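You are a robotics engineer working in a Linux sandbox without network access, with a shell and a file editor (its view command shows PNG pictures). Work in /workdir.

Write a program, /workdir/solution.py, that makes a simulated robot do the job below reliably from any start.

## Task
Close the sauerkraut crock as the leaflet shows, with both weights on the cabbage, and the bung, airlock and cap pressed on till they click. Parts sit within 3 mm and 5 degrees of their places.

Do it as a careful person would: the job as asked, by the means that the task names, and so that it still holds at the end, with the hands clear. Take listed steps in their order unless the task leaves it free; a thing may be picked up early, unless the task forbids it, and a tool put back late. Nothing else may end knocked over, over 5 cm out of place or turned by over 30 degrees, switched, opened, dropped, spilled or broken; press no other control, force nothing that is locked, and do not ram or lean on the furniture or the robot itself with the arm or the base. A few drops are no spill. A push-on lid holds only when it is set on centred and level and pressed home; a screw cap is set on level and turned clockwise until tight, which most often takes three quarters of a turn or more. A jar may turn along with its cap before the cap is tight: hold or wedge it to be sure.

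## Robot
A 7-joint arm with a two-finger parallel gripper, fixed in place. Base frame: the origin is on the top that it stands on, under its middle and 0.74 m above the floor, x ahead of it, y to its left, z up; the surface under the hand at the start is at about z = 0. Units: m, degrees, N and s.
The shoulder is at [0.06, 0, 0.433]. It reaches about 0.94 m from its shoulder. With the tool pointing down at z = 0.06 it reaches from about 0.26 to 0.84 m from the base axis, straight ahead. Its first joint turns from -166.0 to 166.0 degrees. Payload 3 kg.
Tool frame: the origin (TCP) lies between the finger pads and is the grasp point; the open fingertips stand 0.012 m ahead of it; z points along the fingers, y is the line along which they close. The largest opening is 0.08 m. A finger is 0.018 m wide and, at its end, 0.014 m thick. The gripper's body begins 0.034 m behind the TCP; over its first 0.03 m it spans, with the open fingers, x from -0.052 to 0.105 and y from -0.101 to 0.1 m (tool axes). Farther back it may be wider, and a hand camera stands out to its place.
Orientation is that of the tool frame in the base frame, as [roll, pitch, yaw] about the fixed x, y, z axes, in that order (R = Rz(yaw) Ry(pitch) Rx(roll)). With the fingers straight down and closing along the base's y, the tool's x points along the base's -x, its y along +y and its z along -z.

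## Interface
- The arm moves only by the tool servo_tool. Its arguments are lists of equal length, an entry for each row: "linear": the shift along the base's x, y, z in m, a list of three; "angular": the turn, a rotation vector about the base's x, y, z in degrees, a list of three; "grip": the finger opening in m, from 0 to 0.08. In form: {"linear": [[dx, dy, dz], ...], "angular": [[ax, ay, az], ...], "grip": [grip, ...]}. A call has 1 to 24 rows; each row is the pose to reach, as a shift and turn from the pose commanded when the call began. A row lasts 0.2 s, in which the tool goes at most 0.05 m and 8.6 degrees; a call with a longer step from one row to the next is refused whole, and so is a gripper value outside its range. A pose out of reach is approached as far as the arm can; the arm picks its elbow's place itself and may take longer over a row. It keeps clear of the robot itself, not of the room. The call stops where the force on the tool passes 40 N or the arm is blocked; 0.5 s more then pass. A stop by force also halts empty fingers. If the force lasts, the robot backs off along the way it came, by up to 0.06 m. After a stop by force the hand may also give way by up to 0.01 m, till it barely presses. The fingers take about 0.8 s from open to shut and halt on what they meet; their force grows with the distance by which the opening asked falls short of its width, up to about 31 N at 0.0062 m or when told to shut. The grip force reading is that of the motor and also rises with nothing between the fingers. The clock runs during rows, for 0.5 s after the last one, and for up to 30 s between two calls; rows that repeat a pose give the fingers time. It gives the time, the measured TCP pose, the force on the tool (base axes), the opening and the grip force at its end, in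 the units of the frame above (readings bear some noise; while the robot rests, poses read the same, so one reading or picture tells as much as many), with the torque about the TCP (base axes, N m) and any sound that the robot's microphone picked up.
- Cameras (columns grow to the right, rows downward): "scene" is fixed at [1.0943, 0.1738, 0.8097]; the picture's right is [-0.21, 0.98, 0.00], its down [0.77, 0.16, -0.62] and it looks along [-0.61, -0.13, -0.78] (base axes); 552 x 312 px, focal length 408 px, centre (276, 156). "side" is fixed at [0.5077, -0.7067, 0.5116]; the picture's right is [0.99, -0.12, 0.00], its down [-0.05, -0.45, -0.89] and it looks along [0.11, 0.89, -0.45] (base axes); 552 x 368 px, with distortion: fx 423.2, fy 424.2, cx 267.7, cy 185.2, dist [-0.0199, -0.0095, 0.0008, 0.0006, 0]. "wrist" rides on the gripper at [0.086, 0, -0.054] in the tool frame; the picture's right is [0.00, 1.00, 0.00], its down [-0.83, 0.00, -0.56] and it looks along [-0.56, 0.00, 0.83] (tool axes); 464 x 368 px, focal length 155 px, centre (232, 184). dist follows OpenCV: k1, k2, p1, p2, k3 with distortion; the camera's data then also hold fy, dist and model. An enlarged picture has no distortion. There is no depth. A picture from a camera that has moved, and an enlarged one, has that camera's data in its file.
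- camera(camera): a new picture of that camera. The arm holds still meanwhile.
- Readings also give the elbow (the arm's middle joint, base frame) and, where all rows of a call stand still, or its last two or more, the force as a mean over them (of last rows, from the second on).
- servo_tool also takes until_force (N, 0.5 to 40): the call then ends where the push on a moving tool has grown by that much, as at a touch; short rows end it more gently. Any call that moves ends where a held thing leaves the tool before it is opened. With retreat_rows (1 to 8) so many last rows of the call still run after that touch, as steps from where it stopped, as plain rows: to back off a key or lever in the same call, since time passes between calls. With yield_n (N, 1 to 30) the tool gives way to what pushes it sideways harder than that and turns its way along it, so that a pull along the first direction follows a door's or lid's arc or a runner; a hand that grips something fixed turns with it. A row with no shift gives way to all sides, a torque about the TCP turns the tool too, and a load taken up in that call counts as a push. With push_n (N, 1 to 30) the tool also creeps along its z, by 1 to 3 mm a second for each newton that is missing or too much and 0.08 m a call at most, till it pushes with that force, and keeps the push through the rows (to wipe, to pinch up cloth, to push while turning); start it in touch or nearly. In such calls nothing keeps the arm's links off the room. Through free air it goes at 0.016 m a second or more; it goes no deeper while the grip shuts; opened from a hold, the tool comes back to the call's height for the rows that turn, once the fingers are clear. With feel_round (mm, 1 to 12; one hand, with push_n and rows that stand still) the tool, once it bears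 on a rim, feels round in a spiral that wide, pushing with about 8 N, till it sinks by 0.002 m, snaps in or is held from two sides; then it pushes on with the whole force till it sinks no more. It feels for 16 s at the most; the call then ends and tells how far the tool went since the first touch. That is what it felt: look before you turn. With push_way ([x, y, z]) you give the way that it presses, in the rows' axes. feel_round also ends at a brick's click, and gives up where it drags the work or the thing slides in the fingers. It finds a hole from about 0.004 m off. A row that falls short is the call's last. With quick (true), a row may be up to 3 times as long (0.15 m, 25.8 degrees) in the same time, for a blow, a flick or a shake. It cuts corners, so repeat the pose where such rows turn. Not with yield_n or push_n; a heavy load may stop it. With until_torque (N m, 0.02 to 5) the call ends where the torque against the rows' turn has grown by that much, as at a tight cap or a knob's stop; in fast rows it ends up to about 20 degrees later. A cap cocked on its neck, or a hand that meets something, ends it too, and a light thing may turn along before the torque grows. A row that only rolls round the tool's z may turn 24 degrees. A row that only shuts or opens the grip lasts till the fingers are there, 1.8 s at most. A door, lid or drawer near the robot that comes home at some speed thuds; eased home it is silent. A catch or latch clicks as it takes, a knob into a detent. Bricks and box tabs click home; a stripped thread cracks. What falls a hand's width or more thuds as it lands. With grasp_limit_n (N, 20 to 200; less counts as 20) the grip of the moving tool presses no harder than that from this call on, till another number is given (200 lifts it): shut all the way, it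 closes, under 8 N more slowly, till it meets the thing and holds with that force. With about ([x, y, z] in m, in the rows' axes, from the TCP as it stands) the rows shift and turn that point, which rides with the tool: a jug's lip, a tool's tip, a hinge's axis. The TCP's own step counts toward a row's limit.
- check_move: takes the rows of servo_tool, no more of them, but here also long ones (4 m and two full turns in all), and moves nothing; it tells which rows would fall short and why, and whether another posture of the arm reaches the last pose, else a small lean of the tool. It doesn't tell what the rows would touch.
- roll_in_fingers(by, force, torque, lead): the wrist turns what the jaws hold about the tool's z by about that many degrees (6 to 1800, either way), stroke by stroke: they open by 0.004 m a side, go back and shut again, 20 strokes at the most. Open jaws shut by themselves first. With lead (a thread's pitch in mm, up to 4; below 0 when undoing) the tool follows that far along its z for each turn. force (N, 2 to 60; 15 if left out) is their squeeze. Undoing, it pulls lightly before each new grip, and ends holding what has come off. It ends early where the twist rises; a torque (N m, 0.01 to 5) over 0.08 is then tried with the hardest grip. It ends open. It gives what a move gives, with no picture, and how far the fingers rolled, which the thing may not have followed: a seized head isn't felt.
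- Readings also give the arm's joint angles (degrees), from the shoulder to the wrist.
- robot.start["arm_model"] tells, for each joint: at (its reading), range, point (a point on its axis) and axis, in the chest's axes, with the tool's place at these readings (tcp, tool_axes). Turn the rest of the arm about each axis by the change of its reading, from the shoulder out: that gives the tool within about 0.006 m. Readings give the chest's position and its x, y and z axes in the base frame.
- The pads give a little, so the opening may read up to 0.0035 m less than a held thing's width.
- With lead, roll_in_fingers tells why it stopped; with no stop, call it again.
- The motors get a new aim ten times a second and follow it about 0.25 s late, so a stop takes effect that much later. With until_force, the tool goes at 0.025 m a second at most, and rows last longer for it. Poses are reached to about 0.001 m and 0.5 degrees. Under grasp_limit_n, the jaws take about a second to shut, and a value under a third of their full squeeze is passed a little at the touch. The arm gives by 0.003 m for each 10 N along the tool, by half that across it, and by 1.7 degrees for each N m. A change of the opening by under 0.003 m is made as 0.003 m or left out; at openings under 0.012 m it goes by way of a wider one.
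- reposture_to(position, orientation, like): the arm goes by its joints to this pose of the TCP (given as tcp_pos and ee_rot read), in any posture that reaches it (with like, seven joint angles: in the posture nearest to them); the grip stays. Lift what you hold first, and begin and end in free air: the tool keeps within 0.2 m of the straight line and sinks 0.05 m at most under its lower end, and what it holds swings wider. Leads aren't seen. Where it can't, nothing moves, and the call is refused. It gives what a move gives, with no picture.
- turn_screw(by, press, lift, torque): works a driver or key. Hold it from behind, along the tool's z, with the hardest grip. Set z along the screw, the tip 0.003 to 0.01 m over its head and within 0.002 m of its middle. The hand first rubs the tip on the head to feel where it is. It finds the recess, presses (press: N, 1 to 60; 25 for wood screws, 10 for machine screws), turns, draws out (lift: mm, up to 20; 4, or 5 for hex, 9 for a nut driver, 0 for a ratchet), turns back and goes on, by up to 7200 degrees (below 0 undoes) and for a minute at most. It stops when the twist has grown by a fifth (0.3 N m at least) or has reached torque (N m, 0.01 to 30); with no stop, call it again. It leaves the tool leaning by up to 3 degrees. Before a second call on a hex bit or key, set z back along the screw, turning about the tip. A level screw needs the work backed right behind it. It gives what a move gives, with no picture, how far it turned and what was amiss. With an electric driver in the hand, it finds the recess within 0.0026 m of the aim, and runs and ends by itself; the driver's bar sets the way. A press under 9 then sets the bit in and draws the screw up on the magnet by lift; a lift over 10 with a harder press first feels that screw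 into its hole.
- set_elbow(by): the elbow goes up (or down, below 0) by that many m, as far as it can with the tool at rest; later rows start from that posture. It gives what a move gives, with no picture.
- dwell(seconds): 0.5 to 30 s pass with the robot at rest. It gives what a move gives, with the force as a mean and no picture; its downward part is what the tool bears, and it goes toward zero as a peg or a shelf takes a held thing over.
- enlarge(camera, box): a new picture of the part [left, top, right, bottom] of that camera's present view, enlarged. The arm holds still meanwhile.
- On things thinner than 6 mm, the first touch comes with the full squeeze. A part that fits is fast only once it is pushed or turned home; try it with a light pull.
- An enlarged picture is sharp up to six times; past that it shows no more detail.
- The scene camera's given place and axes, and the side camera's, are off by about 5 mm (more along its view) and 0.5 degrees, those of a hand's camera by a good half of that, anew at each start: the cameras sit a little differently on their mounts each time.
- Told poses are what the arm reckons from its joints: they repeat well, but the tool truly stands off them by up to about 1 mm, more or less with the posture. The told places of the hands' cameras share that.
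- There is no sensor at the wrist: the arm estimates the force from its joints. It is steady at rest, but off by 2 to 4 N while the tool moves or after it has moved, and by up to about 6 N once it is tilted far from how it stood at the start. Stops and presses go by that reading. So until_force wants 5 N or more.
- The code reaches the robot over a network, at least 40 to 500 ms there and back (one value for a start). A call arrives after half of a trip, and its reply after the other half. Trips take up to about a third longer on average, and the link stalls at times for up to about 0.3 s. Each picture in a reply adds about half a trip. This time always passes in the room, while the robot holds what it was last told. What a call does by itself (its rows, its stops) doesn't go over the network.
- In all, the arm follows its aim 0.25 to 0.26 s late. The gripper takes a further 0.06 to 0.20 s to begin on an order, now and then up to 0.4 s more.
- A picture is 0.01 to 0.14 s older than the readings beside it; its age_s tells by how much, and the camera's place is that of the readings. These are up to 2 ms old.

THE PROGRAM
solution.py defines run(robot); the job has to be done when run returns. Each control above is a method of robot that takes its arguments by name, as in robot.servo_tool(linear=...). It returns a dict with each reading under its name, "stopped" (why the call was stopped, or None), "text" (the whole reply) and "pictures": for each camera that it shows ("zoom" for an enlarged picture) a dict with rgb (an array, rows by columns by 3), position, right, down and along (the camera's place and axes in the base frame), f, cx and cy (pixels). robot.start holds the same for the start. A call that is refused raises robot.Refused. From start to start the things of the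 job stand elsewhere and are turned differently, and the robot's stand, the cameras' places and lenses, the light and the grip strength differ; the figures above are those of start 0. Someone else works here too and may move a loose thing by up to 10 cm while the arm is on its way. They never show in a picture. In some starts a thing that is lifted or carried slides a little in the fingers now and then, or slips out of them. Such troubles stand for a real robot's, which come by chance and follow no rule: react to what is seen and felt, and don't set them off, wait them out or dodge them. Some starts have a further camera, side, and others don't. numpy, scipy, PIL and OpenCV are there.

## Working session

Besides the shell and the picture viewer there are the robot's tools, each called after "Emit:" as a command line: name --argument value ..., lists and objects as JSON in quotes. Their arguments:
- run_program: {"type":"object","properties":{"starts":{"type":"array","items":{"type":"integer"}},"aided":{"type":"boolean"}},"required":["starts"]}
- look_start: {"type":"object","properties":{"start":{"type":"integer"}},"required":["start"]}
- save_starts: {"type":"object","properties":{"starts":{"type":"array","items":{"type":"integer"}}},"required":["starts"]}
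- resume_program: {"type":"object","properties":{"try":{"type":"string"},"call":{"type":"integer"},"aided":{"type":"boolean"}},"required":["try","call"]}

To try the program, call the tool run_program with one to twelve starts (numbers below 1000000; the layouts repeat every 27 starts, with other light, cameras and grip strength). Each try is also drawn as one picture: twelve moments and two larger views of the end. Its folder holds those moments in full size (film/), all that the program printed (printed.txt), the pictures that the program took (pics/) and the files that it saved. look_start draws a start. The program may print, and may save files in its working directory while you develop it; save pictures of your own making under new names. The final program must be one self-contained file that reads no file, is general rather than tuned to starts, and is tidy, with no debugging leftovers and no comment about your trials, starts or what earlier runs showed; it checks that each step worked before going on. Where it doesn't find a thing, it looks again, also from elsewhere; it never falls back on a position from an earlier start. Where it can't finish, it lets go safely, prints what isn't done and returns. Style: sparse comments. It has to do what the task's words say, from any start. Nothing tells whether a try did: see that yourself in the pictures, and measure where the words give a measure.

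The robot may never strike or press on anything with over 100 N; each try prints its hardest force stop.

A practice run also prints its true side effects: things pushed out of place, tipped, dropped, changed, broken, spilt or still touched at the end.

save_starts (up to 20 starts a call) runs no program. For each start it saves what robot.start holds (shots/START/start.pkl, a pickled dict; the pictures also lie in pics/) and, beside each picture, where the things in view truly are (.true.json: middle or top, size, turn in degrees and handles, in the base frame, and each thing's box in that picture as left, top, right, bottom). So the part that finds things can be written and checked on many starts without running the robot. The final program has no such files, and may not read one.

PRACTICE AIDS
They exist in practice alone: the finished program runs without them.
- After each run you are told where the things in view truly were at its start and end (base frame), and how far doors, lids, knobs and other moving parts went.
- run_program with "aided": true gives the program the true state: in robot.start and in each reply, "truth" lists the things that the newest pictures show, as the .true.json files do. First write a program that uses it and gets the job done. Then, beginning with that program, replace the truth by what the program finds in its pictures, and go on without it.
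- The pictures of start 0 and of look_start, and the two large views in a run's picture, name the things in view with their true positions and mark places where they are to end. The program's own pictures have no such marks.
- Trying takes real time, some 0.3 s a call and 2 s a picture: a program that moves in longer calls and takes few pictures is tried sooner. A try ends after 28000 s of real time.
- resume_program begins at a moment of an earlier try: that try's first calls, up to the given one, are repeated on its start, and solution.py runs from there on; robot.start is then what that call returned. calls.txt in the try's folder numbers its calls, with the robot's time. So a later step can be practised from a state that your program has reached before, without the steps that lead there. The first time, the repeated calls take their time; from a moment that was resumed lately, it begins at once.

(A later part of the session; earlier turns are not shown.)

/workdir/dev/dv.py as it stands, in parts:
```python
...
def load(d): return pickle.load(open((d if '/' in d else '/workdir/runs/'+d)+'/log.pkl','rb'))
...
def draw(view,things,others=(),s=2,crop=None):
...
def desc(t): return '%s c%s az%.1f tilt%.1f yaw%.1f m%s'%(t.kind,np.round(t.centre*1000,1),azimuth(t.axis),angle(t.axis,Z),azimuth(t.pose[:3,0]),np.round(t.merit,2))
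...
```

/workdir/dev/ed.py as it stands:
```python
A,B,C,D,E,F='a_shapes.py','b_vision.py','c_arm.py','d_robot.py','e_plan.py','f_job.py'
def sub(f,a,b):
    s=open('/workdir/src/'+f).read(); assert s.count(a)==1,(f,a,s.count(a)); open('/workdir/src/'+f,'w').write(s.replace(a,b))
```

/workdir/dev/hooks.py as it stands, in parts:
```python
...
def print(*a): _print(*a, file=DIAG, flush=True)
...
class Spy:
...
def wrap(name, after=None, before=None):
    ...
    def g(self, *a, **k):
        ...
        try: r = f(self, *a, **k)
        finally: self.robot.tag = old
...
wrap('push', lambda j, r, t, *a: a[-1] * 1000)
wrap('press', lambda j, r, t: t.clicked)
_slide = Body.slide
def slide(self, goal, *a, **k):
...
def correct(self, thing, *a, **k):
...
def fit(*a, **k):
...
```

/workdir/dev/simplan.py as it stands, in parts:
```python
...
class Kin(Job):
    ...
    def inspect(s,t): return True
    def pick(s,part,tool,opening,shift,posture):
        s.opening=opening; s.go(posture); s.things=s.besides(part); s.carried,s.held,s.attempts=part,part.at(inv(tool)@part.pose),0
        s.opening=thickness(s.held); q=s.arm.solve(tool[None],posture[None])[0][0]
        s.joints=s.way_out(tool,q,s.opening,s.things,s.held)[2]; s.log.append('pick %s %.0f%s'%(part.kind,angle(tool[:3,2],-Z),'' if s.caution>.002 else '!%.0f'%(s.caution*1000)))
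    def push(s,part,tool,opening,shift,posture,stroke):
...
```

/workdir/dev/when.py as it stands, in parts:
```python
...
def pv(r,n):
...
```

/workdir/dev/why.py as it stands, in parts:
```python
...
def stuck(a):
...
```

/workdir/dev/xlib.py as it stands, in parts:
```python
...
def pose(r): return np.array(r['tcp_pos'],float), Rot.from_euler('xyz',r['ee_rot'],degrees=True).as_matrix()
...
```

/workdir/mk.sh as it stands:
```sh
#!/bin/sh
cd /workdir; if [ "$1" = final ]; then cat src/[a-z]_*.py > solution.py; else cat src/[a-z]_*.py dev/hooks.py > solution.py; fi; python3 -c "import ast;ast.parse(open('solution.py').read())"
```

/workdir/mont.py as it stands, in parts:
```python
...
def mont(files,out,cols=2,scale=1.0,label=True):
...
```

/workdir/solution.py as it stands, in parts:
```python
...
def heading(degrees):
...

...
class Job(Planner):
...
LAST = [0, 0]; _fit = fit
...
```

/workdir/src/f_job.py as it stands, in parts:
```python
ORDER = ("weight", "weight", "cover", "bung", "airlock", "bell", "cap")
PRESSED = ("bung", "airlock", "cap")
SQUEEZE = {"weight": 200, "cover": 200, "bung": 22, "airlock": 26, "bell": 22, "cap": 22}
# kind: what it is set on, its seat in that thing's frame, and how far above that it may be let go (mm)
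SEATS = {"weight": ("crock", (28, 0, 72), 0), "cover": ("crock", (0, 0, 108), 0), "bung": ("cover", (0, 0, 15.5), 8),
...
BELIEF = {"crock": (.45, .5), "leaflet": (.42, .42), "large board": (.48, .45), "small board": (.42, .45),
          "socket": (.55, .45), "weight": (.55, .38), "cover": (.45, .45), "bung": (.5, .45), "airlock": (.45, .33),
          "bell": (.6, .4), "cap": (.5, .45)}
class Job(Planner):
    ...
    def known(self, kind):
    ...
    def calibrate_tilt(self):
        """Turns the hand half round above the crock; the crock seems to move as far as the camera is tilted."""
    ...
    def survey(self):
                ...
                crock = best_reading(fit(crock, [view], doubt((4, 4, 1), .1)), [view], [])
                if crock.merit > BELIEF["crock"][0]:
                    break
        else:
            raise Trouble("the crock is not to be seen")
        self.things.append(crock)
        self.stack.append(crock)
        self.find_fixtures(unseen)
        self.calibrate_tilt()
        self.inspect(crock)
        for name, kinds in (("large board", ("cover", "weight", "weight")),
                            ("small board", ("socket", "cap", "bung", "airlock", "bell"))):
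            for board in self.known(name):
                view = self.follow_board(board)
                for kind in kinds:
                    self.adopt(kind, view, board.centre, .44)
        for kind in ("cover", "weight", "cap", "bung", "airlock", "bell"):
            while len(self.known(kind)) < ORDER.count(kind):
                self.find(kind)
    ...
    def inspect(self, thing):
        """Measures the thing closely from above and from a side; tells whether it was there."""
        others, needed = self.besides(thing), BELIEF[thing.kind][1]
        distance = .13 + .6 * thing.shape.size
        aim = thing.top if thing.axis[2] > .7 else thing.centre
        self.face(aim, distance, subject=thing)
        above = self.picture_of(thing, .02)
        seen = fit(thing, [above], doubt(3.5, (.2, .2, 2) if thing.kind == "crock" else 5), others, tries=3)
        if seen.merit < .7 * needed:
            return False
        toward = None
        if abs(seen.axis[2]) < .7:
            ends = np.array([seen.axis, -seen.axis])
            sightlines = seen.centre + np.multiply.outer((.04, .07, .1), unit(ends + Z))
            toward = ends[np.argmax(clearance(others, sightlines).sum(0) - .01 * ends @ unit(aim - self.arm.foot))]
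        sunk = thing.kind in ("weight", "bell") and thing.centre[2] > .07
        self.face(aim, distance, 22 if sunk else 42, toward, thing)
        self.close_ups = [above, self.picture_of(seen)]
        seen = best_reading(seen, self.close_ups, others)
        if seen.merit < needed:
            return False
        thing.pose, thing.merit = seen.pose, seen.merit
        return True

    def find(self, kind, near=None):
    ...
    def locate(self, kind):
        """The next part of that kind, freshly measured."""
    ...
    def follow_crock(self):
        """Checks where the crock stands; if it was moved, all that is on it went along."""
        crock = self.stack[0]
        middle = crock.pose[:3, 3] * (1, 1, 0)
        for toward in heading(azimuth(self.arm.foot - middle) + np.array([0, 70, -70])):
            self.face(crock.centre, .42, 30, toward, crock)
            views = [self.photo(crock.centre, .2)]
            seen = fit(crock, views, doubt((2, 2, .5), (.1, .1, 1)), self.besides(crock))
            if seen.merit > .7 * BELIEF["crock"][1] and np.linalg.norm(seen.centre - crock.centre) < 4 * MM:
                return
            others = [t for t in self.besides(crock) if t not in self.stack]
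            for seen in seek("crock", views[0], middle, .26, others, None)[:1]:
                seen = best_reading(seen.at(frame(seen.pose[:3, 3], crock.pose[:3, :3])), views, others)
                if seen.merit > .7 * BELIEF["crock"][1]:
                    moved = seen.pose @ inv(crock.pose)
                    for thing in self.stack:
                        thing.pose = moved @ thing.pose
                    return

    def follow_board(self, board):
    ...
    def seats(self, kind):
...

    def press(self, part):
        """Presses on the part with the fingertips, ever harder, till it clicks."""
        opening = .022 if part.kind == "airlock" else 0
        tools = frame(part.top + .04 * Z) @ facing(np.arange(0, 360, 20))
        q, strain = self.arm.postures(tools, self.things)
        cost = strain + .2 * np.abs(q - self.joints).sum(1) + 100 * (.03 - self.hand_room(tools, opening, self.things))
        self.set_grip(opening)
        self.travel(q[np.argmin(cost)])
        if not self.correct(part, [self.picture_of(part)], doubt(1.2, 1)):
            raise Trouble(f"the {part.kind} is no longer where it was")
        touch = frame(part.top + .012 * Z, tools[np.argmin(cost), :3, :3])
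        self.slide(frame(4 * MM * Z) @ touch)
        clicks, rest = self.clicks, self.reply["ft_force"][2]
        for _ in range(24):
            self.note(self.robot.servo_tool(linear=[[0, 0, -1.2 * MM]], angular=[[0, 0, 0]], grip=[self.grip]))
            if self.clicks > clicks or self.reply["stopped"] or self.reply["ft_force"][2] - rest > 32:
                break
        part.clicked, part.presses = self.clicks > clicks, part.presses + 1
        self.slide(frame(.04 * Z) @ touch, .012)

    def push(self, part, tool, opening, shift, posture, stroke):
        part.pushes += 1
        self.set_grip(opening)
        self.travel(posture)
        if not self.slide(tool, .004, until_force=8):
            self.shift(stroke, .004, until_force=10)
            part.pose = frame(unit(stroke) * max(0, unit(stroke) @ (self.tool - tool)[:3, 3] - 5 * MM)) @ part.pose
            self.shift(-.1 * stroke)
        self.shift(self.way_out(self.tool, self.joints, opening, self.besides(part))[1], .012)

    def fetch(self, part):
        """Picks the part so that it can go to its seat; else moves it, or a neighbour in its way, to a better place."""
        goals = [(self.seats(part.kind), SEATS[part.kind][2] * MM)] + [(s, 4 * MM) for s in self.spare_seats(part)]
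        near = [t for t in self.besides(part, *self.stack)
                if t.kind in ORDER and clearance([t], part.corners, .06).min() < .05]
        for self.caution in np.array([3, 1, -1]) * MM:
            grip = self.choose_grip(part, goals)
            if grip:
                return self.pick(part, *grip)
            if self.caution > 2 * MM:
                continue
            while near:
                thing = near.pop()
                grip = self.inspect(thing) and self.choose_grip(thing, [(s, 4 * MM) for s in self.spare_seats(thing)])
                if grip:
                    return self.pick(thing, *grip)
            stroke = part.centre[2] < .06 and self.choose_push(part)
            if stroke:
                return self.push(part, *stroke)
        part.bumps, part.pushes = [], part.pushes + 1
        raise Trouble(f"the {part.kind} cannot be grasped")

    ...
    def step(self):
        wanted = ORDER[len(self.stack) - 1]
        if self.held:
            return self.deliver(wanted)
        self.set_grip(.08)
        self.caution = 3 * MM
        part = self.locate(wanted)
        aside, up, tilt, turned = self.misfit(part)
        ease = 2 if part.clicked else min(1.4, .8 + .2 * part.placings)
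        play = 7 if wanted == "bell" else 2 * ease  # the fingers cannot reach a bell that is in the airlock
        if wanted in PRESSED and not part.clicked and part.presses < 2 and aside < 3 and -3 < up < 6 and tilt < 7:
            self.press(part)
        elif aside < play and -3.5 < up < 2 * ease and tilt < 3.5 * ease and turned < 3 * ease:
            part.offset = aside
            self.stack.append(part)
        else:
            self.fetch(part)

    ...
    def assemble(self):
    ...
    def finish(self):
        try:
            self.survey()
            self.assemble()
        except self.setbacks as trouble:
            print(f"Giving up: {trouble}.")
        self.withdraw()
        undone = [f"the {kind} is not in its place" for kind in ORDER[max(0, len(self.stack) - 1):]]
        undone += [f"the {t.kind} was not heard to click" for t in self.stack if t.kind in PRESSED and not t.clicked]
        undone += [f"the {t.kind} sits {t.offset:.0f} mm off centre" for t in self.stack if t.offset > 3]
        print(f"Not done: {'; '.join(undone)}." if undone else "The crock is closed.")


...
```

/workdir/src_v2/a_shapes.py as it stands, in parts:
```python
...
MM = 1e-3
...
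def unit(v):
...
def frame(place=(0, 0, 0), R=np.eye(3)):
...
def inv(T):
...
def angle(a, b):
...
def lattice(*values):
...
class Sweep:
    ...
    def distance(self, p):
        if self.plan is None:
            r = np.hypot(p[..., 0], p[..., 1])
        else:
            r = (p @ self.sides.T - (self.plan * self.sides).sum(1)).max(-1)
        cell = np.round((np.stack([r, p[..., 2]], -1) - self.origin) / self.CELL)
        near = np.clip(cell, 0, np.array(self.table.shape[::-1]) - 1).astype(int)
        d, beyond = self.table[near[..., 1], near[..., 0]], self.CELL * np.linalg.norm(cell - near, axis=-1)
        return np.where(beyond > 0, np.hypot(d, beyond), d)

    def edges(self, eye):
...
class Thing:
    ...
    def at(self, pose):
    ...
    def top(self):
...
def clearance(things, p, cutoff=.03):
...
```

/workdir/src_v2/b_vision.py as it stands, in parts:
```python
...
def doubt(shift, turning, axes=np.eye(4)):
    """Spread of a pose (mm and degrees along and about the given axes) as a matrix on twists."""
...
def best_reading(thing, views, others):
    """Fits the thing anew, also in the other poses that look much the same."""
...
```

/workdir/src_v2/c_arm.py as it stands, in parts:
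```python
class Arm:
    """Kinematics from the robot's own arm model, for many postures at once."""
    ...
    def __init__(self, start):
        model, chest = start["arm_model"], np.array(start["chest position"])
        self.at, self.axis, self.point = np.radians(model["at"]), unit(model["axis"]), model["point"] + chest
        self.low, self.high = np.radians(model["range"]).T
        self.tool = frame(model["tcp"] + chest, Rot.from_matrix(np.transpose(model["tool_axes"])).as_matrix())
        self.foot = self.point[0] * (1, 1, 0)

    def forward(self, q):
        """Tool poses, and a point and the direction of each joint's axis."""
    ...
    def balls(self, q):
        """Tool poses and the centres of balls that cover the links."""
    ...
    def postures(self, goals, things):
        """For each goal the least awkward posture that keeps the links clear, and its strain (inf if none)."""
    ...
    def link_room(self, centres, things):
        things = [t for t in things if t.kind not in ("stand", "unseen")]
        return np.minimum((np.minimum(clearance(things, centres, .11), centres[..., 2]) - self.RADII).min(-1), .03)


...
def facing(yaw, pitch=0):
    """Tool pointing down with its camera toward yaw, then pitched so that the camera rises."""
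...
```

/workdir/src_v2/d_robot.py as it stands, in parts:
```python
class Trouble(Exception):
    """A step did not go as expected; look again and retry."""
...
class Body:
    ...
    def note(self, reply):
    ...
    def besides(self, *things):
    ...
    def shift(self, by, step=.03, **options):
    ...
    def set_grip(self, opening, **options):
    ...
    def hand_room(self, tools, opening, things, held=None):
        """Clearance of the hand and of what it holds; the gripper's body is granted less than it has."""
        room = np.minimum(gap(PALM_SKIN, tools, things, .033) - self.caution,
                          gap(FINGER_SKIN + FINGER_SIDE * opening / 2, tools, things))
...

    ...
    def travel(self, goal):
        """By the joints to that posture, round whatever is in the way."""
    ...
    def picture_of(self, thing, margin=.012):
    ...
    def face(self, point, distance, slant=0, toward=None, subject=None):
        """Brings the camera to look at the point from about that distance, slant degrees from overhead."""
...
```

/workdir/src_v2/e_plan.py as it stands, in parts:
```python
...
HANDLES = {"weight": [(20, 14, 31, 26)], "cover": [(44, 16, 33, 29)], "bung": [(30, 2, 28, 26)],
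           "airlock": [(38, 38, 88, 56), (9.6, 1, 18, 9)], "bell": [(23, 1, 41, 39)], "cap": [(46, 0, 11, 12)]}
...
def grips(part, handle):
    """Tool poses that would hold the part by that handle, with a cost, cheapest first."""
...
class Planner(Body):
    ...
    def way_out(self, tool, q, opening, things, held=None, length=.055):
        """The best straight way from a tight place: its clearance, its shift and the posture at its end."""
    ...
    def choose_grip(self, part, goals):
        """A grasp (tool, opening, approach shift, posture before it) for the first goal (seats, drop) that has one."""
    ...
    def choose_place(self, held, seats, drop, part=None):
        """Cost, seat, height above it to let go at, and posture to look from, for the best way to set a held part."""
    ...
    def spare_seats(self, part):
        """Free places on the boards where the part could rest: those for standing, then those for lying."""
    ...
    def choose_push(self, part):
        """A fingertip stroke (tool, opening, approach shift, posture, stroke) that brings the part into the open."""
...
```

```bash
cd /workdir/dev && export OMP_NUM_THREADS=1 && cat > when2.py <<'E'
from when import *
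S=pickle.load(open('/workdir/runs/019_start1081/states.pkl','rb'))[4]
W=[Thing(k,p) for k,p,_ in S['things']]; b=[t for t in W if t.kind=='small board'][0]; sock=[t for t in W if t.kind=='socket'][0]
ims=[]
for n in (227,231,237,243,254,257,278,282):
    v=pv('018_start1081',n); v.hand=None
    ims.append(draw(v,[b,sock],s=1))
mont(ims,'/workdir/pics/m.png',4,.8)
E
python3 when2.py; grep -A3 "choose_grip: airlock" /workdir/runs/019_start1081/diag.txt | cut -c1-150
```

```text
  #225 p60 choose_grip: airlock lean 15 roll 0 beta 75 s 70 off 0 open 52 room 4.2 (state 5) [3s]
     #230 servo_tool z=48.8 F=[-0.1 -0.7  0.8] stopped in row 7: the force on the tool changed by as much as was asked; the commanded pose now lies on
Trying again: the hand met something on its way to the airlock.
     correct small board True [-0.3 -0.3  0.1] m0.80
--
  #249 p67 choose_grip: airlock lean 21 roll -5 beta 70 s 54 off 2 open 52 room 3.8 (state 6) [2s]
  #258 p69 measure_held: o[-48.5   0.9  21.2] axis[ 69.9  -0.6 -20.1] m0.56  err[-1.   0.1  1.2] tilt90 [0s]
  #258 p69 pick: width 36.4 [1s]
  #262 p69 vantage: [  2.4 -11.8   0. ] [0s]
```

View /workdir/pics/m.png

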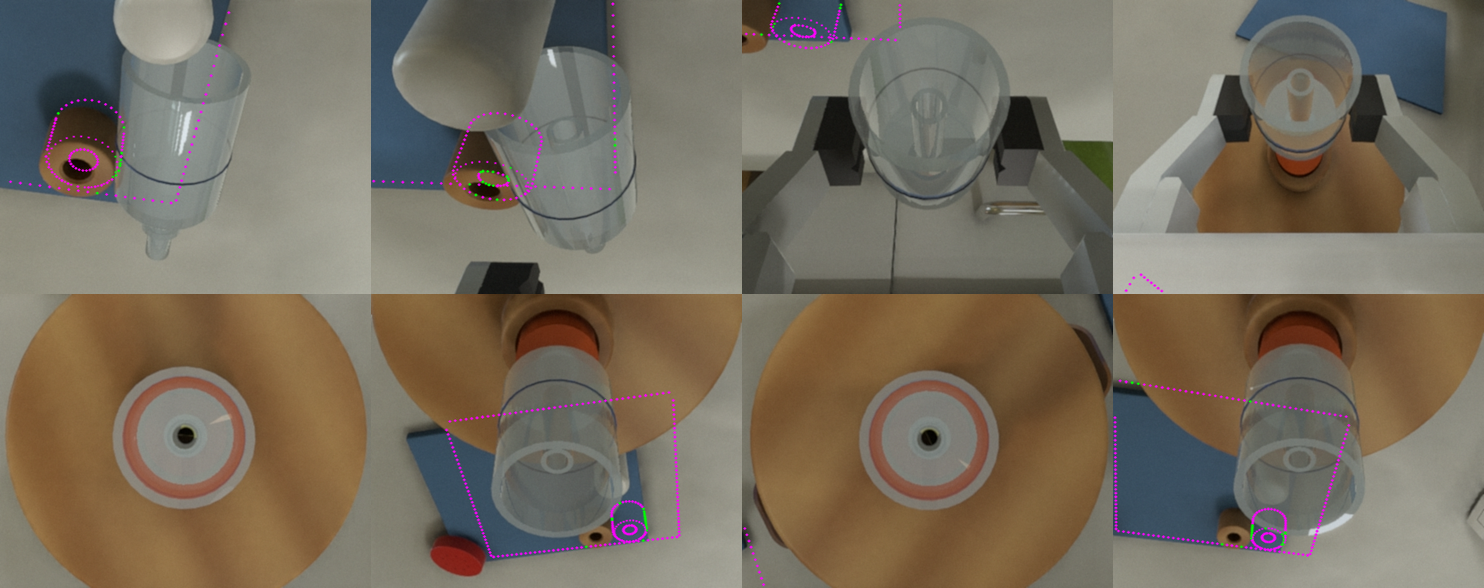

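```bash
cd /workdir/dev && export OMP_NUM_THREADS=1 && cat > cap1.py <<'E'
from why import *
j,part=stuck('019_start1081:8:cap')
st=pickle.load(open('/workdir/shots/1081/start.pkl','rb')); j.arm=Arm(st); print('foot',j.arm.foot, 'range',np.degrees(j.arm.low),np.degrees(j.arm.high))
cp,bp=pickle.load(open('cap1081.pkl','rb')); b=j.known('small board')[0]; d=bp@inv(b.pose); b.pose=bp
for s in j.known('socket'): s.pose=d@s.pose
part.pose=cp; print(desc(part),np.linalg.norm((part.centre-j.arm.foot)[:2]))
tools,cost=grips(part,HANDLES['cap'][0]); room=j.hand_room(tools,.052,j.things); ok=np.flatnonzero(room>MM); print(len(tools),len(ok))
lean=angle(tools[ok,:3,2],-Z); out=unit((part.centre-j.arm.foot)*(1,1,0)); radial=np.degrees(np.arcsin(tools[ok,:3,2]@out))
print('radial lean range',radial.min(),radial.max())
sel=ok[np.argsort(-radial)[:600:3]]
q,stn=j.arm.postures(tools[sel],j.things); q2,st2=j.arm.postures(tools[sel],[]); print(np.isfinite(stn).sum(),np.isfinite(st2).sum())
wr=tools[sel,:3,3]; 
T,p,a=j.arm.forward(q2); print('wrist dist',np.round(np.linalg.norm(p[:,5]-p[:,1],axis=1)[:10],3)); print(np.degrees(q2[:5]).round(), np.round(1000*np.linalg.norm((T-tools[sel])[:,:3,3],axis=1)[:10],1))
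print(j.choose_grip(part,[(j.seats('cap'),0)]) is not None)
print(st['arm_model'])
E
python3 cap1.py
```

```text
foot [ 0.06 -0.    0.  ] range [-164.  -99. -164.    6. -164.  -33. -209.] [164.  99. 164. 174. 164. 179. 119.]
cap c[451.8 707.7  13. ] az25.8 tilt14.9 yaw-0.9 m0 0.8089488203813013
2282 1791
radial lean range -52.117441623475806 47.794047881461054
0 196
wrist dist [0.7  0.68 0.69 0.69 0.69 0.69 0.68 0.69 0.7  0.69]
[[  56.   87.   -3.   56.  -42.  -15. -132.]
 [  76.   87.  -19.   63.   22.  -10. -163.]
 [  76.   87.  -20.   63.   22.  -10. -163.]
 [  76.   88.  -20.   61.   19.   -9. -160.]
 [  52.   84.    9.   62.  -26.   -9. -159.]] [0. 0. 0. 0. 0. 0. 0. 0. 0. 0.]
False
{'at': [58.44, -9.54, 3.63, 149.46, 0.91, 40.08, 61.3], 'range': [[-164.0, 164.0], [-99.0, 99.0], [-164.0, 164.0], [6.0, 174.0], [-164.0, 164.0], [-33.0, 179.0], [-209.0, 119.0]], 'point': [[0.06, 0.0, 0.0], [0.06, 0.0, 0.0], [0.0326, -0.0446, 0.3117], [0.0706, 0.0273, 0.3253], [0.2184, 0.3001, 0.0845], [0.2184, 0.3001, 0.0845], [0.2607, 0.3773, -0.0225]], 'axis': [[0.0, 0.0, 1.0], [-0.8521, 0.5234, 0.0], [-0.0868, -0.1413, 0.9862], [-0.8831, 0.4692, -0.0105], [0.3091, 0.5646, -0.7653], [-0.8773, 0.4799, -0.0002], [0.0001, -0.0004, -1.0]], 'slides': [False, False, False, False, False, False, False], 'tcp': [0.2607, 0.3772, -0.1225], 'tool_axes': [[-1.0, -0.0003, -0.0001], [-0.0003, 1.0, -0.0004], [0.0001, -0.0004, -1.0]]}
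```

```bash
cd /workdir/dev && export OMP_NUM_THREADS=1 && cat > cap2.py <<'E'
exec(open('cap1.py').read().split("sel=ok")[0])
for lo in range(0,40,4):
    sel=ok[(radial>=lo)&(radial<lo+4)][:150]
    q,stn=j.arm.postures(tools[sel],j.things); q2,st2=j.arm.postures(tools[sel],[]); g=np.isfinite(st2)
    lr=j.arm.link_room(j.arm.balls(q2[g])[1],j.things) if g.any() else np.zeros(1)
    good=np.flatnonzero(np.isfinite(stn)); res=[]
    for i in good[:4]:
        t=tools[sel[i]]; held=part.at(inv(t)@part.pose)
        res.append('in %.0f out %.0f pl %.1f'%(1000*j.way_out(t,q[i],.052,j.things)[0],1000*j.way_out(t,q[i],.046,j.besides(part),held)[0],j.choose_place(held,j.seats('cap'),0,part)[0]))
    print(lo,len(sel),'free ik',g.sum(),'clear',len(good),'link room max %.0f'%(1000*lr.max()),res)
    if g.any() and lo in(16,24):
        i=np.flatnonzero(g)[lr.argmax()]; c=j.arm.balls(q2[[i]])[1][0]; print(np.degrees(q2[i]).round(), (1000*(np.minimum(clearance([t for t in j.things if t.kind!='stand'],c,.11),c[:,2])-j.arm.RADII)).round())
E
python3 cap2.py
```

```text
foot [ 0.06 -0.    0.  ] range [-164.  -99. -164.    6. -164.  -33. -209.] [164.  99. 164. 174. 164. 179. 119.]
cap c[451.8 707.7  13. ] az25.8 tilt14.9 yaw-0.9 m0 0.8089488203813013
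2282 1791
radial lean range -52.117441623475806 47.794047881461054
0 115 free ik 0 clear 0 link room max 0 []
4 93 free ik 0 clear 0 link room max 0 []
8 80 free ik 10 clear 0 link room max -5 []
12 138 free ik 86 clear 0 link room max 5 []
16 150 free ik 141 clear 0 link room max 6 []
[  59.   82.    3.   51.   -5.   31. -160.] [40. 40. 50. 50. 50. 50. 50.  6. 23. 17.  9.  9. 62. 58. 58.]
20 149 free ik 149 clear 0 link room max 2 []
24 124 free ik 124 clear 0 link room max 1 []
[ 61.  83.  -4.  51.  67.  34. 103.] [40. 40. 50. 50. 50. 50. 50.  1. 55. 43. 55.  6. 62. 58. 58.]
28 66 free ik 66 clear 0 link room max 2 []
32 59 free ik 59 clear 0 link room max 1 []
36 36 free ik 36 clear 0 link room max -0 []
```

```bash
cd /workdir/dev && export OMP_NUM_THREADS=1 && cat > cap3.py <<'E'
exec(open('cap1.py').read().split("sel=ok")[0])
tang=np.degrees(np.arcsin(tools[ok,:3,2]@np.cross(Z,out))); m=radial>6; sel=ok[m]
q2,st2=j.arm.postures(tools[sel],[]); g=np.isfinite(st2); lr=j.arm.link_room(j.arm.balls(q2)[1],j.things)
q,stn=j.arm.postures(tools[sel],j.things); print(len(sel),g.sum(),np.isfinite(stn).sum())
for i in np.argsort(-np.where(g,lr,-1))[:8]: print('rad %.0f tan %.0f room %.0f'%(radial[m][i],tang[m][i],1000*lr[i]),np.degrees(q2[i]).round(),stn[i])
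for i in np.flatnonzero(np.isfinite(stn))[::6][:25]:
    t=tools[sel[i]]; held=part.at(inv(t)@part.pose)
    print('rad %.0f tan %.0f room %.0f'%(radial[m][i],tang[m][i],1000*j.arm.link_room(j.arm.balls(q[[i]])[1],j.things)[0]),'in %.0f out %.0f pl %.1f'%(1000*j.way_out(t,q[i],.052,j.things)[0],1000*j.way_out(t,q[i],.046,j.besides(part),held)[0],j.choose_place(held,j.seats('cap'),0,part)[0]))
for c in (3,1,-1):
    j.caution=c*MM; g=j.choose_grip(part,[(j.seats('cap'),0)]+[(s,.004) for s in j.spare_seats(part)]); print(c,g is not None)
print(j.choose_push(part) is not None)
print([desc(t) for t in j.things])
E
python3 cap3.py
```

```text
foot [ 0.06 -0.    0.  ] range [-164.  -99. -164.    6. -164.  -33. -209.] [164.  99. 164. 174. 164. 179. 119.]
cap c[451.8 707.7  13. ] az25.8 tilt14.9 yaw-0.9 m0 0.8089488203813013
2282 1791
radial lean range -52.117441623475806 47.794047881461054
888 721 0
rad 17 tan -0 room 6 [  59.   82.    3.   51.   -5.   31. -160.] inf
rad 17 tan -0 room 6 [61. 82. -0. 51.  0. 31. 17.] inf
rad 17 tan -0 room 5 [  59.   82.    3.   50.   -5.   31. -161.] inf
rad 18 tan 7 room 5 [59. 82.  3. 52. 10. 29. -7.] inf
rad 17 tan -0 room 5 [61. 82. -0. 50.  0. 31. 17.] inf
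rad 18 tan -9 room 5 [  63.   82.   -1.   51.  -17.   31. -133.] inf
rad 18 tan -9 room 5 [ 64.  82.  -3.  51. -14.  30.  45.] inf
rad 17 tan -0 room 5 [  59.   82.    3.   50.   -5.   31. -160.] inf
3 False
1 False
-1 False
False
['stand c[-32.5  30.  282.5] az0.0 tilt0.0 yaw0.0 m0', 'crock c[319.9 458.1  57.7] az-18.9 tilt0.0 yaw-83.4 m0', 'leaflet c[ 37.7 465.3 132.6] az-135.3 tilt0.0 yaw84.1 m0', 'large board c[330.  250.5   4.3] az137.2 tilt0.0 yaw90.0 m0', 'small board c[371.7 652.6   4.1] az97.5 tilt0.0 yaw90.1 m0', 'socket c[331.6 687.6  17.6] az167.7 tilt0.0 yaw1.3 m0', 'cap c[451.8 707.7  13. ] az25.8 tilt14.9 yaw-0.9 m0', 'weight c[316.4 490.8  87.7] az115.5 tilt0.0 yaw96.5 m0', 'weight c[323.9 427.   87.6] az127.9 tilt0.1 yaw-83.0 m0', 'cover c[320.6 459.1 124.5] az-60.5 tilt0.1 yaw36.6 m0', 'bung c[320.6 459.  137.7] az45.8 tilt0.0 yaw-8.3 m0', 'airlock c[319.8 458.1 178.6] az99.6 tilt0.0 yaw-128.4 m0', 'bell c[321.6 457.3 194. ] az-128.8 tilt0.0 yaw6.4 m0']
```

```bash
cd /workdir/dev && export OMP_NUM_THREADS=1 && (python3 simplan.py 0:24 > /tmp/sp_before_a.txt 2>&1 & python3 simplan.py 24:48 > /tmp/sp_before_b.txt 2>&1 & sleep 5; true) && cat > e1.py <<'E'
from ed import *
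sub(A,'''        d, beyond = self.table[near[..., 1], near[..., 0]], self.CELL * np.linalg.norm(cell - near, axis=-1)
        return np.where(beyond > 0, np.hypot(d, beyond), d)
''','''        return self.table[near[..., 1], near[..., 0]] + self.CELL * np.linalg.norm(cell - near, axis=-1)
''')
sub(C,'''        self.foot = self.point[0] * (1, 1, 0)
''','''        self.foot = self.point[0] * (1, 1, 0)
        self.caution = 3 * MM  # extra room for the gripper's body and the links; lessened where nothing else works
''')
sub(C,'''        return np.minimum((np.minimum(clearance(things, centres, .11), centres[..., 2]) - self.RADII).min(-1), .03)
''','''        room = clearance(things, centres, .12) - 5 * (self.caution + MM)
        return np.minimum((np.minimum(room, centres[..., 2]) - self.RADII).min(-1), .03)
''')
sub(D,'''        self.caution = 3 * MM
''','')
sub(D,'- self.caution,','- self.arm.caution,')
sub(F,'for self.caution in','for self.arm.caution in')
sub(F,'if self.caution > 2 * MM','if self.arm.caution > 2 * MM')
sub(F,'        self.caution = 3 * MM\n','        self.arm.caution = 3 * MM\n')

sub(F,'''        self.calibrate_tilt()
        self.inspect(crock)
''','''        self.calibrate_tilt()
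''')
sub(F,'''        self.face(aim, distance, subject=thing)
        above = self.picture_of(thing, .02)
        seen = fit(thing, [above], doubt(3.5, (.2, .2, 2) if thing.kind == "crock" else 5), others, tries=3)
        if seen.merit < .7 * needed:
            return False
        toward = None
''','''        sunk = thing.kind in ("weight", "bell") and thing.centre[2] > .07
        cupped = sunk and thing.kind == "bell"  # from straight above it is pale on pale
        self.face(aim, distance, 22 * cupped, subject=thing)
        above = self.picture_of(thing, .02)
        seen = fit(thing, [above], doubt(3.5, (.2, .2, 2) if thing.kind == "crock" or cupped else 5), others, tries=3)
        if seen.merit < .7 * needed:
            return False
        toward = np.cross(Z, above.eye - aim) if cupped else None
''')
sub(F,'''        sunk = thing.kind in ("weight", "bell") and thing.centre[2] > .07
        self.face(aim, distance, 22 if sunk''','''        self.face(aim, distance, 22 if sunk''')
sub(F,'''                seen = best_reading(seen.at(frame(seen.pose[:3, 3], crock.pose[:3, :3])), views, others)
                if seen.merit > .7 * BELIEF["crock"][1]:
                    moved = seen.pose @ inv(crock.pose)
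                    for thing in self.stack:
                        thing.pose = moved @ thing.pose
                    return
''','''                seen = fit(seen.at(frame(seen.pose[:3, 3], crock.pose[:3, :3])), views, doubt(2, (.2, .2, 1)), others)
                if seen.merit > .7 * BELIEF["crock"][1]:
                    return self.move_stack(seen.pose)

    def measure_crock(self):
        """Measures the crock closely, with the turn of its handles, which tells where the weights belong."""
        crock = self.stack[0]
        for _ in range(2):
            before = crock.pose
            if self.inspect(crock):
                seen, crock.pose = crock.pose, before
                return self.move_stack(seen)
            self.follow_crock()

    def move_stack(self, pose):
        """Notes the crock's new pose; all that is on it went along."""
        moved = pose @ inv(self.stack[0].pose)
        for thing in self.stack:
            thing.pose = moved @ thing.pose
''')
sub(F,'''"""Checks where the crock stands; if it was moved, all that is on it went along."""''','''"""Checks from afar where the crock stands, and finds it again if it was moved."""''')
s=open('/workdir/src/'+F).read()
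a,b=s.index('    def press(self, part):'),s.index('    def push(self')
s=s[:a]+'''    def touch(self, tools, opening, mark, force):
        """Comes down to one of these poses, lined up by sight of the mark, till it bears that force or clicks."""
        tools = frame(.028 * Z) @ tools
        q, strain = self.arm.postures(tools, self.things)
        room = self.hand_room(tools, opening, self.things)
        cost = np.where(room > .01, strain + .2 * np.abs(q - self.joints).sum(1) - 100 * room, np.inf)
        if not np.isfinite(cost.min()):
            raise Trouble(f"the fingertips cannot get at the {mark.kind}")
        self.set_grip(opening)
        self.travel(q[cost.argmin()])
        expected = mark.top
        if not self.correct(mark, [self.picture_of(mark)], doubt(1.2, 1)):
            raise Trouble(f"the {mark.kind} is no longer where it was")
        self.slide(frame(mark.top - expected - .023 * Z) @ tools[cost.argmin()], .008)
        clicks, rest, step = self.clicks, self.reply["ft_force"][2], min(1.2, .2 * force) * MM
        for _ in range(24):
            self.note(self.robot.servo_tool(linear=[[0, 0, -step]], angular=[[0, 0, 0]], grip=[self.grip]))
            if self.clicks > clicks or self.reply["stopped"] or self.reply["ft_force"][2] - rest > force:
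                break

    def press(self, part):
        """Presses on the part with the fingertips, ever harder, till it clicks."""
        clicks = self.clicks
        self.touch(frame(part.top + .012 * Z) @ facing(YAWS), .022 if part.kind == "airlock" else 0, part, 32)
        part.clicked, part.presses = self.clicks > clicks, part.presses + 1
        self.shift(.045 * Z, .012)

    def centre(self, part):
        """Drags the bell or the cover onto the axis of what it rests on, with a fingertip on its top."""
        host = self.host(part.kind)
        while True:
            self.correct(host, self.close_ups, doubt(1.5, .3))
            off = (part.top - host.top) * (1, 1, 0)
            part.offset, part.presses = np.linalg.norm(off) / MM, part.presses + 1
            if part.offset < 1.3 or part.presses > 4:
                return
            if part.kind == "bell":
                self.touch(frame(part.top - .4 * off) @ facing(YAWS) @ frame((0, -.027, -.012)), .04, host, 3)
            else:
                side, yaw, pitch = lattice((-.055, .055), YAWS, (-25, 25)).T
                spots = part.pose[:3, 3] + .015 * Z + np.outer(side, unit(off))
                self.touch(frame(spots) @ facing(yaw, pitch) @ frame(-.015 * Z), 0, part, 6)
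            self.shift(-off - .8 * MM * unit(off), .4 * MM)
            self.shift(3 * MM * Z, MM)
            self.shift(.04 * Z, .008)
            self.set_grip(.08)
            part.pose = frame(-off) @ part.pose
            if not self.inspect(part):
                raise Trouble(f"the {part.kind} is not seen after centring it")

'''+s[b:]
open('/workdir/src/'+F,'w').write(s)
sub(F,'''PRESSED = ("bung", "airlock", "cap")
''','''PRESSED = ("bung", "airlock", "cap")
YAWS = np.arange(0, 360, 20)
''')
sub(F,'''        part = self.locate(wanted)
''','''        if wanted == "weight":
            self.measure_crock()
        part = self.locate(wanted)
''')
sub(F,'''            part.offset = aside
            self.stack.append(part)
''','''            if wanted == "bell":
                self.centre(part)
            self.stack.append(part)
''')
sub(F,'''            self.assemble()
''','''            self.assemble()
            if len(self.stack) > len(ORDER) and self.inspect(self.host("bung")):
                self.centre(self.host("bung"))  # pressing parts on may have pushed the cover aside
''')
E
python3 e1.py && sed -i 's/j\.caution/j.arm.caution/g; s/s\.caution/s.arm.caution/g' hooks.py simplan.py cap3.py && cat >> /tmp/hook_add.py <<'E'
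E
python3 - <<'E'
s=open('/workdir/dev/hooks.py').read()
s=s.replace("wrap('press',","wrap('touch', lambda j, r, *a: 'F %s tool %s' % (np.array(j.reply['ft_force']), j.tool[:3, 3] * 1000))\nwrap('centre', lambda j, r, t: '%s offset %.1f drags %d' % (t.kind, t.offset, t.presses - 1))\nwrap('press',")
open('/workdir/dev/hooks.py','w').write(s)
E
python3 cap3.py | cut -c1-120 | head -32
```

```text
foot [ 0.06 -0.    0.  ] range [-164.  -99. -164.    6. -164.  -33. -209.] [164.  99. 164. 174. 164. 179. 119.]
cap c[451.8 707.7  13. ] az25.8 tilt14.9 yaw-0.9 m0 0.8089488203813013
2282 1791
radial lean range -52.117441623475806 47.794047881461054
888 721 22
rad 15 tan -20 room 11 [  67.   86.   -7.   43.  -24.   40. -112.] 0.8447589500320163
rad 19 tan -23 room 10 [  67.   85.   -6.   46.  -33.   37. -104.] 0.7680846203773954
rad 15 tan -20 room 10 [  67.   86.   -6.   43.  -24.   40. -112.] 0.8878062933344273
rad 17 tan -0 room 9 [  59.   82.    3.   51.   -5.   31. -160.] 0.5780674216412688
rad 15 tan -20 room 9 [  67.   86.   -6.   42.  -24.   40. -112.] 0.9233719118656305
rad 19 tan -23 room 9 [  67.   85.   -6.   46.  -33.   37. -104.] 0.8045043052990913
rad 17 tan -0 room 9 [61. 82. -0. 51.  0. 31. 17.] 0.5754803642301043
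rad 19 tan -23 room 9 [  67.   85.   -6.   45.  -33.   37. -105.] 0.8310840653873839
rad 19 tan -23 room 9 in 3 out 5 pl 0.2
rad 17 tan -0 room 9 in 5 out 5 pl 0.0
rad 17 tan -0 room 8 in 5 out 5 pl 0.0
rad 18 tan 7 room 9 in 4 out 5 pl 0.0
3 True
1 True
-1 True
False
['stand c[-32.5  30.  282.5] az0.0 tilt0.0 yaw0.0 m0', 'crock c[319.9 458.1  57.7] az-18.9 tilt0.0 yaw-83.4 m0', 'leafle
```

```bash
cd /workdir && ./mk.sh && cat >> solution.py <<'E'
_lower = Job.lower
def lower(j, seat, drop):
    k = j.held.kind; a = heading(float(j.joints[0] * 5000))
    if k in ('bell', 'cover') and not j.carried.placings: seat = frame(a * (3.2 if k == 'bell' else 2.0) * MM) @ seat; print('BIAS', k, a)
    return _lower(j, seat, drop)
Job.lower = lower
_fetch = Job.fetch
def fetch(j, part):
    if part.kind == 'bell' and not getattr(j, 'phantom', 0):
        j.phantom = 1
        for _ in range(2):
            t = Thing('bell', j.seats('bell')[0]); r = j.inspect(t); print('PHANTOM', r, LAST[0])
    return _fetch(j, part)
Job.fetch = fetch
E
cat /tmp/sp_before_a.txt /tmp/sp_before_b.txt | cut -c1-150
```

```text
0 w0 ok 25s 
24 w6 ok 19s 
25 w7 ok 23s 
26 w8 ok 15s 
```

Emit:
run_program --starts '[1081,21,24,5,11,13]' --aided true

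```text
start 1081: the program ran to its end; ended at 743 s after 471 calls; force stops 0; side effects: none; picture: runs/022_start1081/film.png
truly, at the start (base frame, m): sauerkraut crock middle [0.321, 0.458, 0.058], turned 97.0 degrees; half moon weight middle [0.426, 0.147, 0.021], turned 110.0 degrees; half moon weight middle [0.41, 0.296, 0.024], turned 90.0 degrees; wooden crock cover middle [0.262, 0.25, 0.025], turned 90.0 degrees; airlock bell middle [0.289, 0.621, 0.029], turned 85.0 degrees; rubber bung middle [0.355, 0.614, 0.022], turned 169.0 degrees; clear airlock middle [0.275, 0.688, 0.027], turned 6.0 degrees; airlock dust cap middle [0.43, 0.707, 0.012], turned 66.0 degrees; crock leaflet middle [0.037, 0.464, 0.133], turned 84.0 degrees; crock lid board middle [0.33, 0.25, 0.004], turned 90.0 degrees; airlock board middle [0.348, 0.655, 0.014], turned 89.0 degrees
truly, at the end (base frame, m): sauerkraut crock middle [0.321, 0.458, 0.058], turned 97.0 degrees; half moon weight middle [0.324, 0.426, 0.088], turned -84.0 degrees; half moon weight middle [0.317, 0.49, 0.088], turned 97.0 degrees; wooden crock cover middle [0.321, 0.459, 0.125], turned 126.0 degrees; airlock bell middle [0.321, 0.46, 0.193], turned 97.0 degrees; rubber bung middle [0.321, 0.459, 0.137], turned 157.0 degrees; clear airlock middle [0.321, 0.459, 0.177], turned -158.0 degrees; airlock dust cap middle [0.321, 0.459, 0.219], turned -36.0 degrees

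start 21: the program ran to its end; ended at 778 s after 404 calls; force stops 0; side effects: none; picture: runs/022_start21/film.png
truly, at the start (base frame, m): sauerkraut crock middle [0.508, 0.155, 0.058], turned -44.0 degrees; half moon weight middle [0.351, -0.145, 0.021], turned 159.0 degrees; half moon weight middle [0.433, -0.032, 0.024], turned 31.0 degrees; wooden crock cover middle [0.291, 0.062, 0.025], turned 45.0 degrees; airlock bell middle [0.498, 0.285, 0.011], turned 57.0 degrees; rubber bung middle [0.647, 0.197, 0.022], turned -66.0 degrees; clear airlock middle [0.66, 0.315, 0.027], turned -17.0 degrees; airlock dust cap middle [0.708, 0.226, 0.011], turned 145.0 degrees; crock lid board middle [0.339, 0.014, 0.004], turned 45.0 degrees
truly, at the end (base frame, m): sauerkraut crock middle [0.508, 0.155, 0.058], turned -44.0 degrees; half moon weight middle [0.532, 0.133, 0.088], turned -43.0 degrees; half moon weight middle [0.485, 0.177, 0.088], turned 136.0 degrees; wooden crock cover middle [0.506, 0.155, 0.125], turned 152.0 degrees; airlock bell middle [0.506, 0.156, 0.193], turned -151.0 degrees; rubber bung middle [0.506, 0.155, 0.137], turned -63.0 degrees; clear airlock middle [0.506, 0.155, 0.177], turned 38.0 degrees; airlock dust cap middle [0.506, 0.155, 0.219], turned 161.0 degrees

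start 24: the program ran to its end; ended at 953 s after 529 calls; force stops 0; side effects: none; picture: runs/022_start24/film.png
truly, at the start (base frame, m): sauerkraut crock middle [0.325, 0.408, 0.058], turned 92.0 degrees; half moon weight middle [0.433, 0.121, 0.024], turned -30.0 degrees; half moon weight middle [0.41, 0.246, 0.024], turned 90.0 degrees; wooden crock cover middle [0.262, 0.2, 0.025], turned 90.0 degrees; airlock bell middle [0.278, 0.505, 0.011], turned 2.0 degrees; rubber bung middle [0.358, 0.569, 0.022], turned -177.0 degrees; clear airlock middle [0.448, 0.572, 0.018], turned 74.0 degrees; airlock dust cap middle [0.401, 0.664, 0.014], turned 117.0 degrees; crock lid board middle [0.33, 0.2, 0.004], turned 90.0 degrees; airlock board middle [0.35, 0.605, 0.014], turned 90.0 degrees
truly, at the end (base frame, m): sauerkraut crock middle [0.325, 0.409, 0.058], turned 92.0 degrees; half moon weight middle [0.324, 0.44, 0.088], turned 91.0 degrees; half moon weight middle [0.326, 0.376, 0.088], turned -89.0 degrees; wooden crock cover middle [0.324, 0.407, 0.125], turned -178.0 degrees; airlock bell middle [0.325, 0.406, 0.193], turned 3.0 degrees; rubber bung middle [0.324, 0.407, 0.137], turned -175.0 degrees; clear airlock middle [0.324, 0.407, 0.177], turned 32.0 degrees; airlock dust cap middle [0.324, 0.407, 0.219], turned 99.0 degrees

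start 5: the program ran to its end; ended at 630 s after 375 calls; force stops 0; side effects: none; picture: runs/022_start5/film.png
truly, at the start (base frame, m): sauerkraut crock middle [0.267, 0.472, 0.058], turned -172.0 degrees; half moon weight middle [0.429, 0.135, 0.02], turned -116.0 degrees; half moon weight middle [0.391, 0.305, 0.024], turned -178.0 degrees; wooden crock cover middle [0.262, 0.25, 0.025], turned 90.0 degrees; airlock bell middle [0.291, 0.61, 0.029], turned -105.0 degrees; rubber bung middle [0.366, 0.628, 0.022], turned -33.0 degrees; clear airlock middle [0.289, 0.716, 0.027], turned -81.0 degrees; airlock dust cap middle [0.434, 0.6, 0.011], turned -88.0 degrees; crock lid board middle [0.33, 0.25, 0.004], turned 90.0 degrees; crock leaflet middle [0.04, 0.46, 0.133], turned 90.0 degrees; airlock board middle [0.35, 0.655, 0.014], turned 90.0 degrees
truly, at the end (base frame, m): sauerkraut crock middle [0.267, 0.472, 0.058], turned -172.0 degrees; half moon weight middle [0.3, 0.476, 0.088], turned 9.0 degrees; half moon weight middle [0.235, 0.468, 0.088], turned -172.0 degrees; wooden crock cover middle [0.266, 0.472, 0.125], turned 128.0 degrees; airlock bell middle [0.267, 0.473, 0.193], turned -69.0 degrees; rubber bung middle [0.266, 0.472, 0.137], turned -26.0 degrees; clear airlock middle [0.266, 0.472, 0.177], turned 113.0 degrees; airlock dust cap middle [0.266, 0.472, 0.219], turned -65.0 degrees

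start 11: the program ran to its end; ended at 796 s after 425 calls; force stops 0; side effects: none; picture: runs/022_start11/film.png
truly, at the start (base frame, m): sauerkraut crock middle [0.344, 0.453, 0.058], turned 95.0 degrees; half moon weight middle [0.465, 0.135, 0.021], turned 174.0 degrees; half moon weight middle [0.41, 0.296, 0.024], turned 90.0 degrees; wooden crock cover middle [0.262, 0.25, 0.025], turned 90.0 degrees; airlock bell middle [0.452, 0.693, 0.011], turned 94.0 degrees; rubber bung middle [0.459, 0.611, 0.014], turned 99.0 degrees; clear airlock middle [0.279, 0.707, 0.026], turned -27.0 degrees; airlock dust cap middle [0.364, 0.616, 0.014], turned -27.0 degrees; crock lid board middle [0.33, 0.25, 0.004], turned 90.0 degrees
truly, at the end (base frame, m): sauerkraut crock middle [0.344, 0.453, 0.058], turned 95.0 degrees; half moon weight middle [0.346, 0.422, 0.088], turned -86.0 degrees; half moon weight middle [0.341, 0.487, 0.088], turned 94.0 degrees; wooden crock cover middle [0.343, 0.453, 0.125], turned 125.0 degrees; airlock bell middle [0.343, 0.453, 0.193], turned -32.0 degrees; rubber bung middle [0.343, 0.453, 0.137], turned 33.0 degrees; clear airlock middle [0.343, 0.453, 0.177], turned 111.0 degrees; airlock dust cap middle [0.343, 0.453, 0.219], turned -7.0 degrees

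start 13: the program ran to its end; ended at 926 s after 569 calls; force stops 0; side effects: none; picture: runs/022_start13/film.png
truly, at the start (base frame, m): sauerkraut crock middle [0.254, 0.453, 0.058], turned 175.0 degrees; half moon weight middle [0.416, 0.171, 0.024], turned 12.0 degrees; half moon weight middle [0.409, 0.3, 0.024], turned 93.0 degrees; wooden crock cover middle [0.263, 0.247, 0.025], turned 93.0 degrees; airlock bell middle [0.345, 0.752, 0.011], turned 170.0 degrees; rubber bung middle [0.325, 0.616, 0.022], turned -1.0 degrees; clear airlock middle [0.27, 0.666, 0.027], turned 61.0 degrees; airlock dust cap middle [0.416, 0.697, 0.014], turned 22.0 degrees; crock lid board middle [0.331, 0.25, 0.004], turned 93.0 degrees
truly, at the end (base frame, m): sauerkraut crock middle [0.254, 0.453, 0.058], turned 175.0 degrees; half moon weight middle [0.285, 0.451, 0.088], turned -4.0 degrees; half moon weight middle [0.22, 0.456, 0.088], turned 176.0 degrees; wooden crock cover middle [0.254, 0.454, 0.125], turned 138.0 degrees; airlock bell middle [0.254, 0.455, 0.193], turned 149.0 degrees; rubber bung middle [0.254, 0.454, 0.137], turned -5.0 degrees; clear airlock middle [0.254, 0.454, 0.177], turned 71.0 degrees; airlock dust cap middle [0.254, 0.454, 0.219], turned -135.0 degrees
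```

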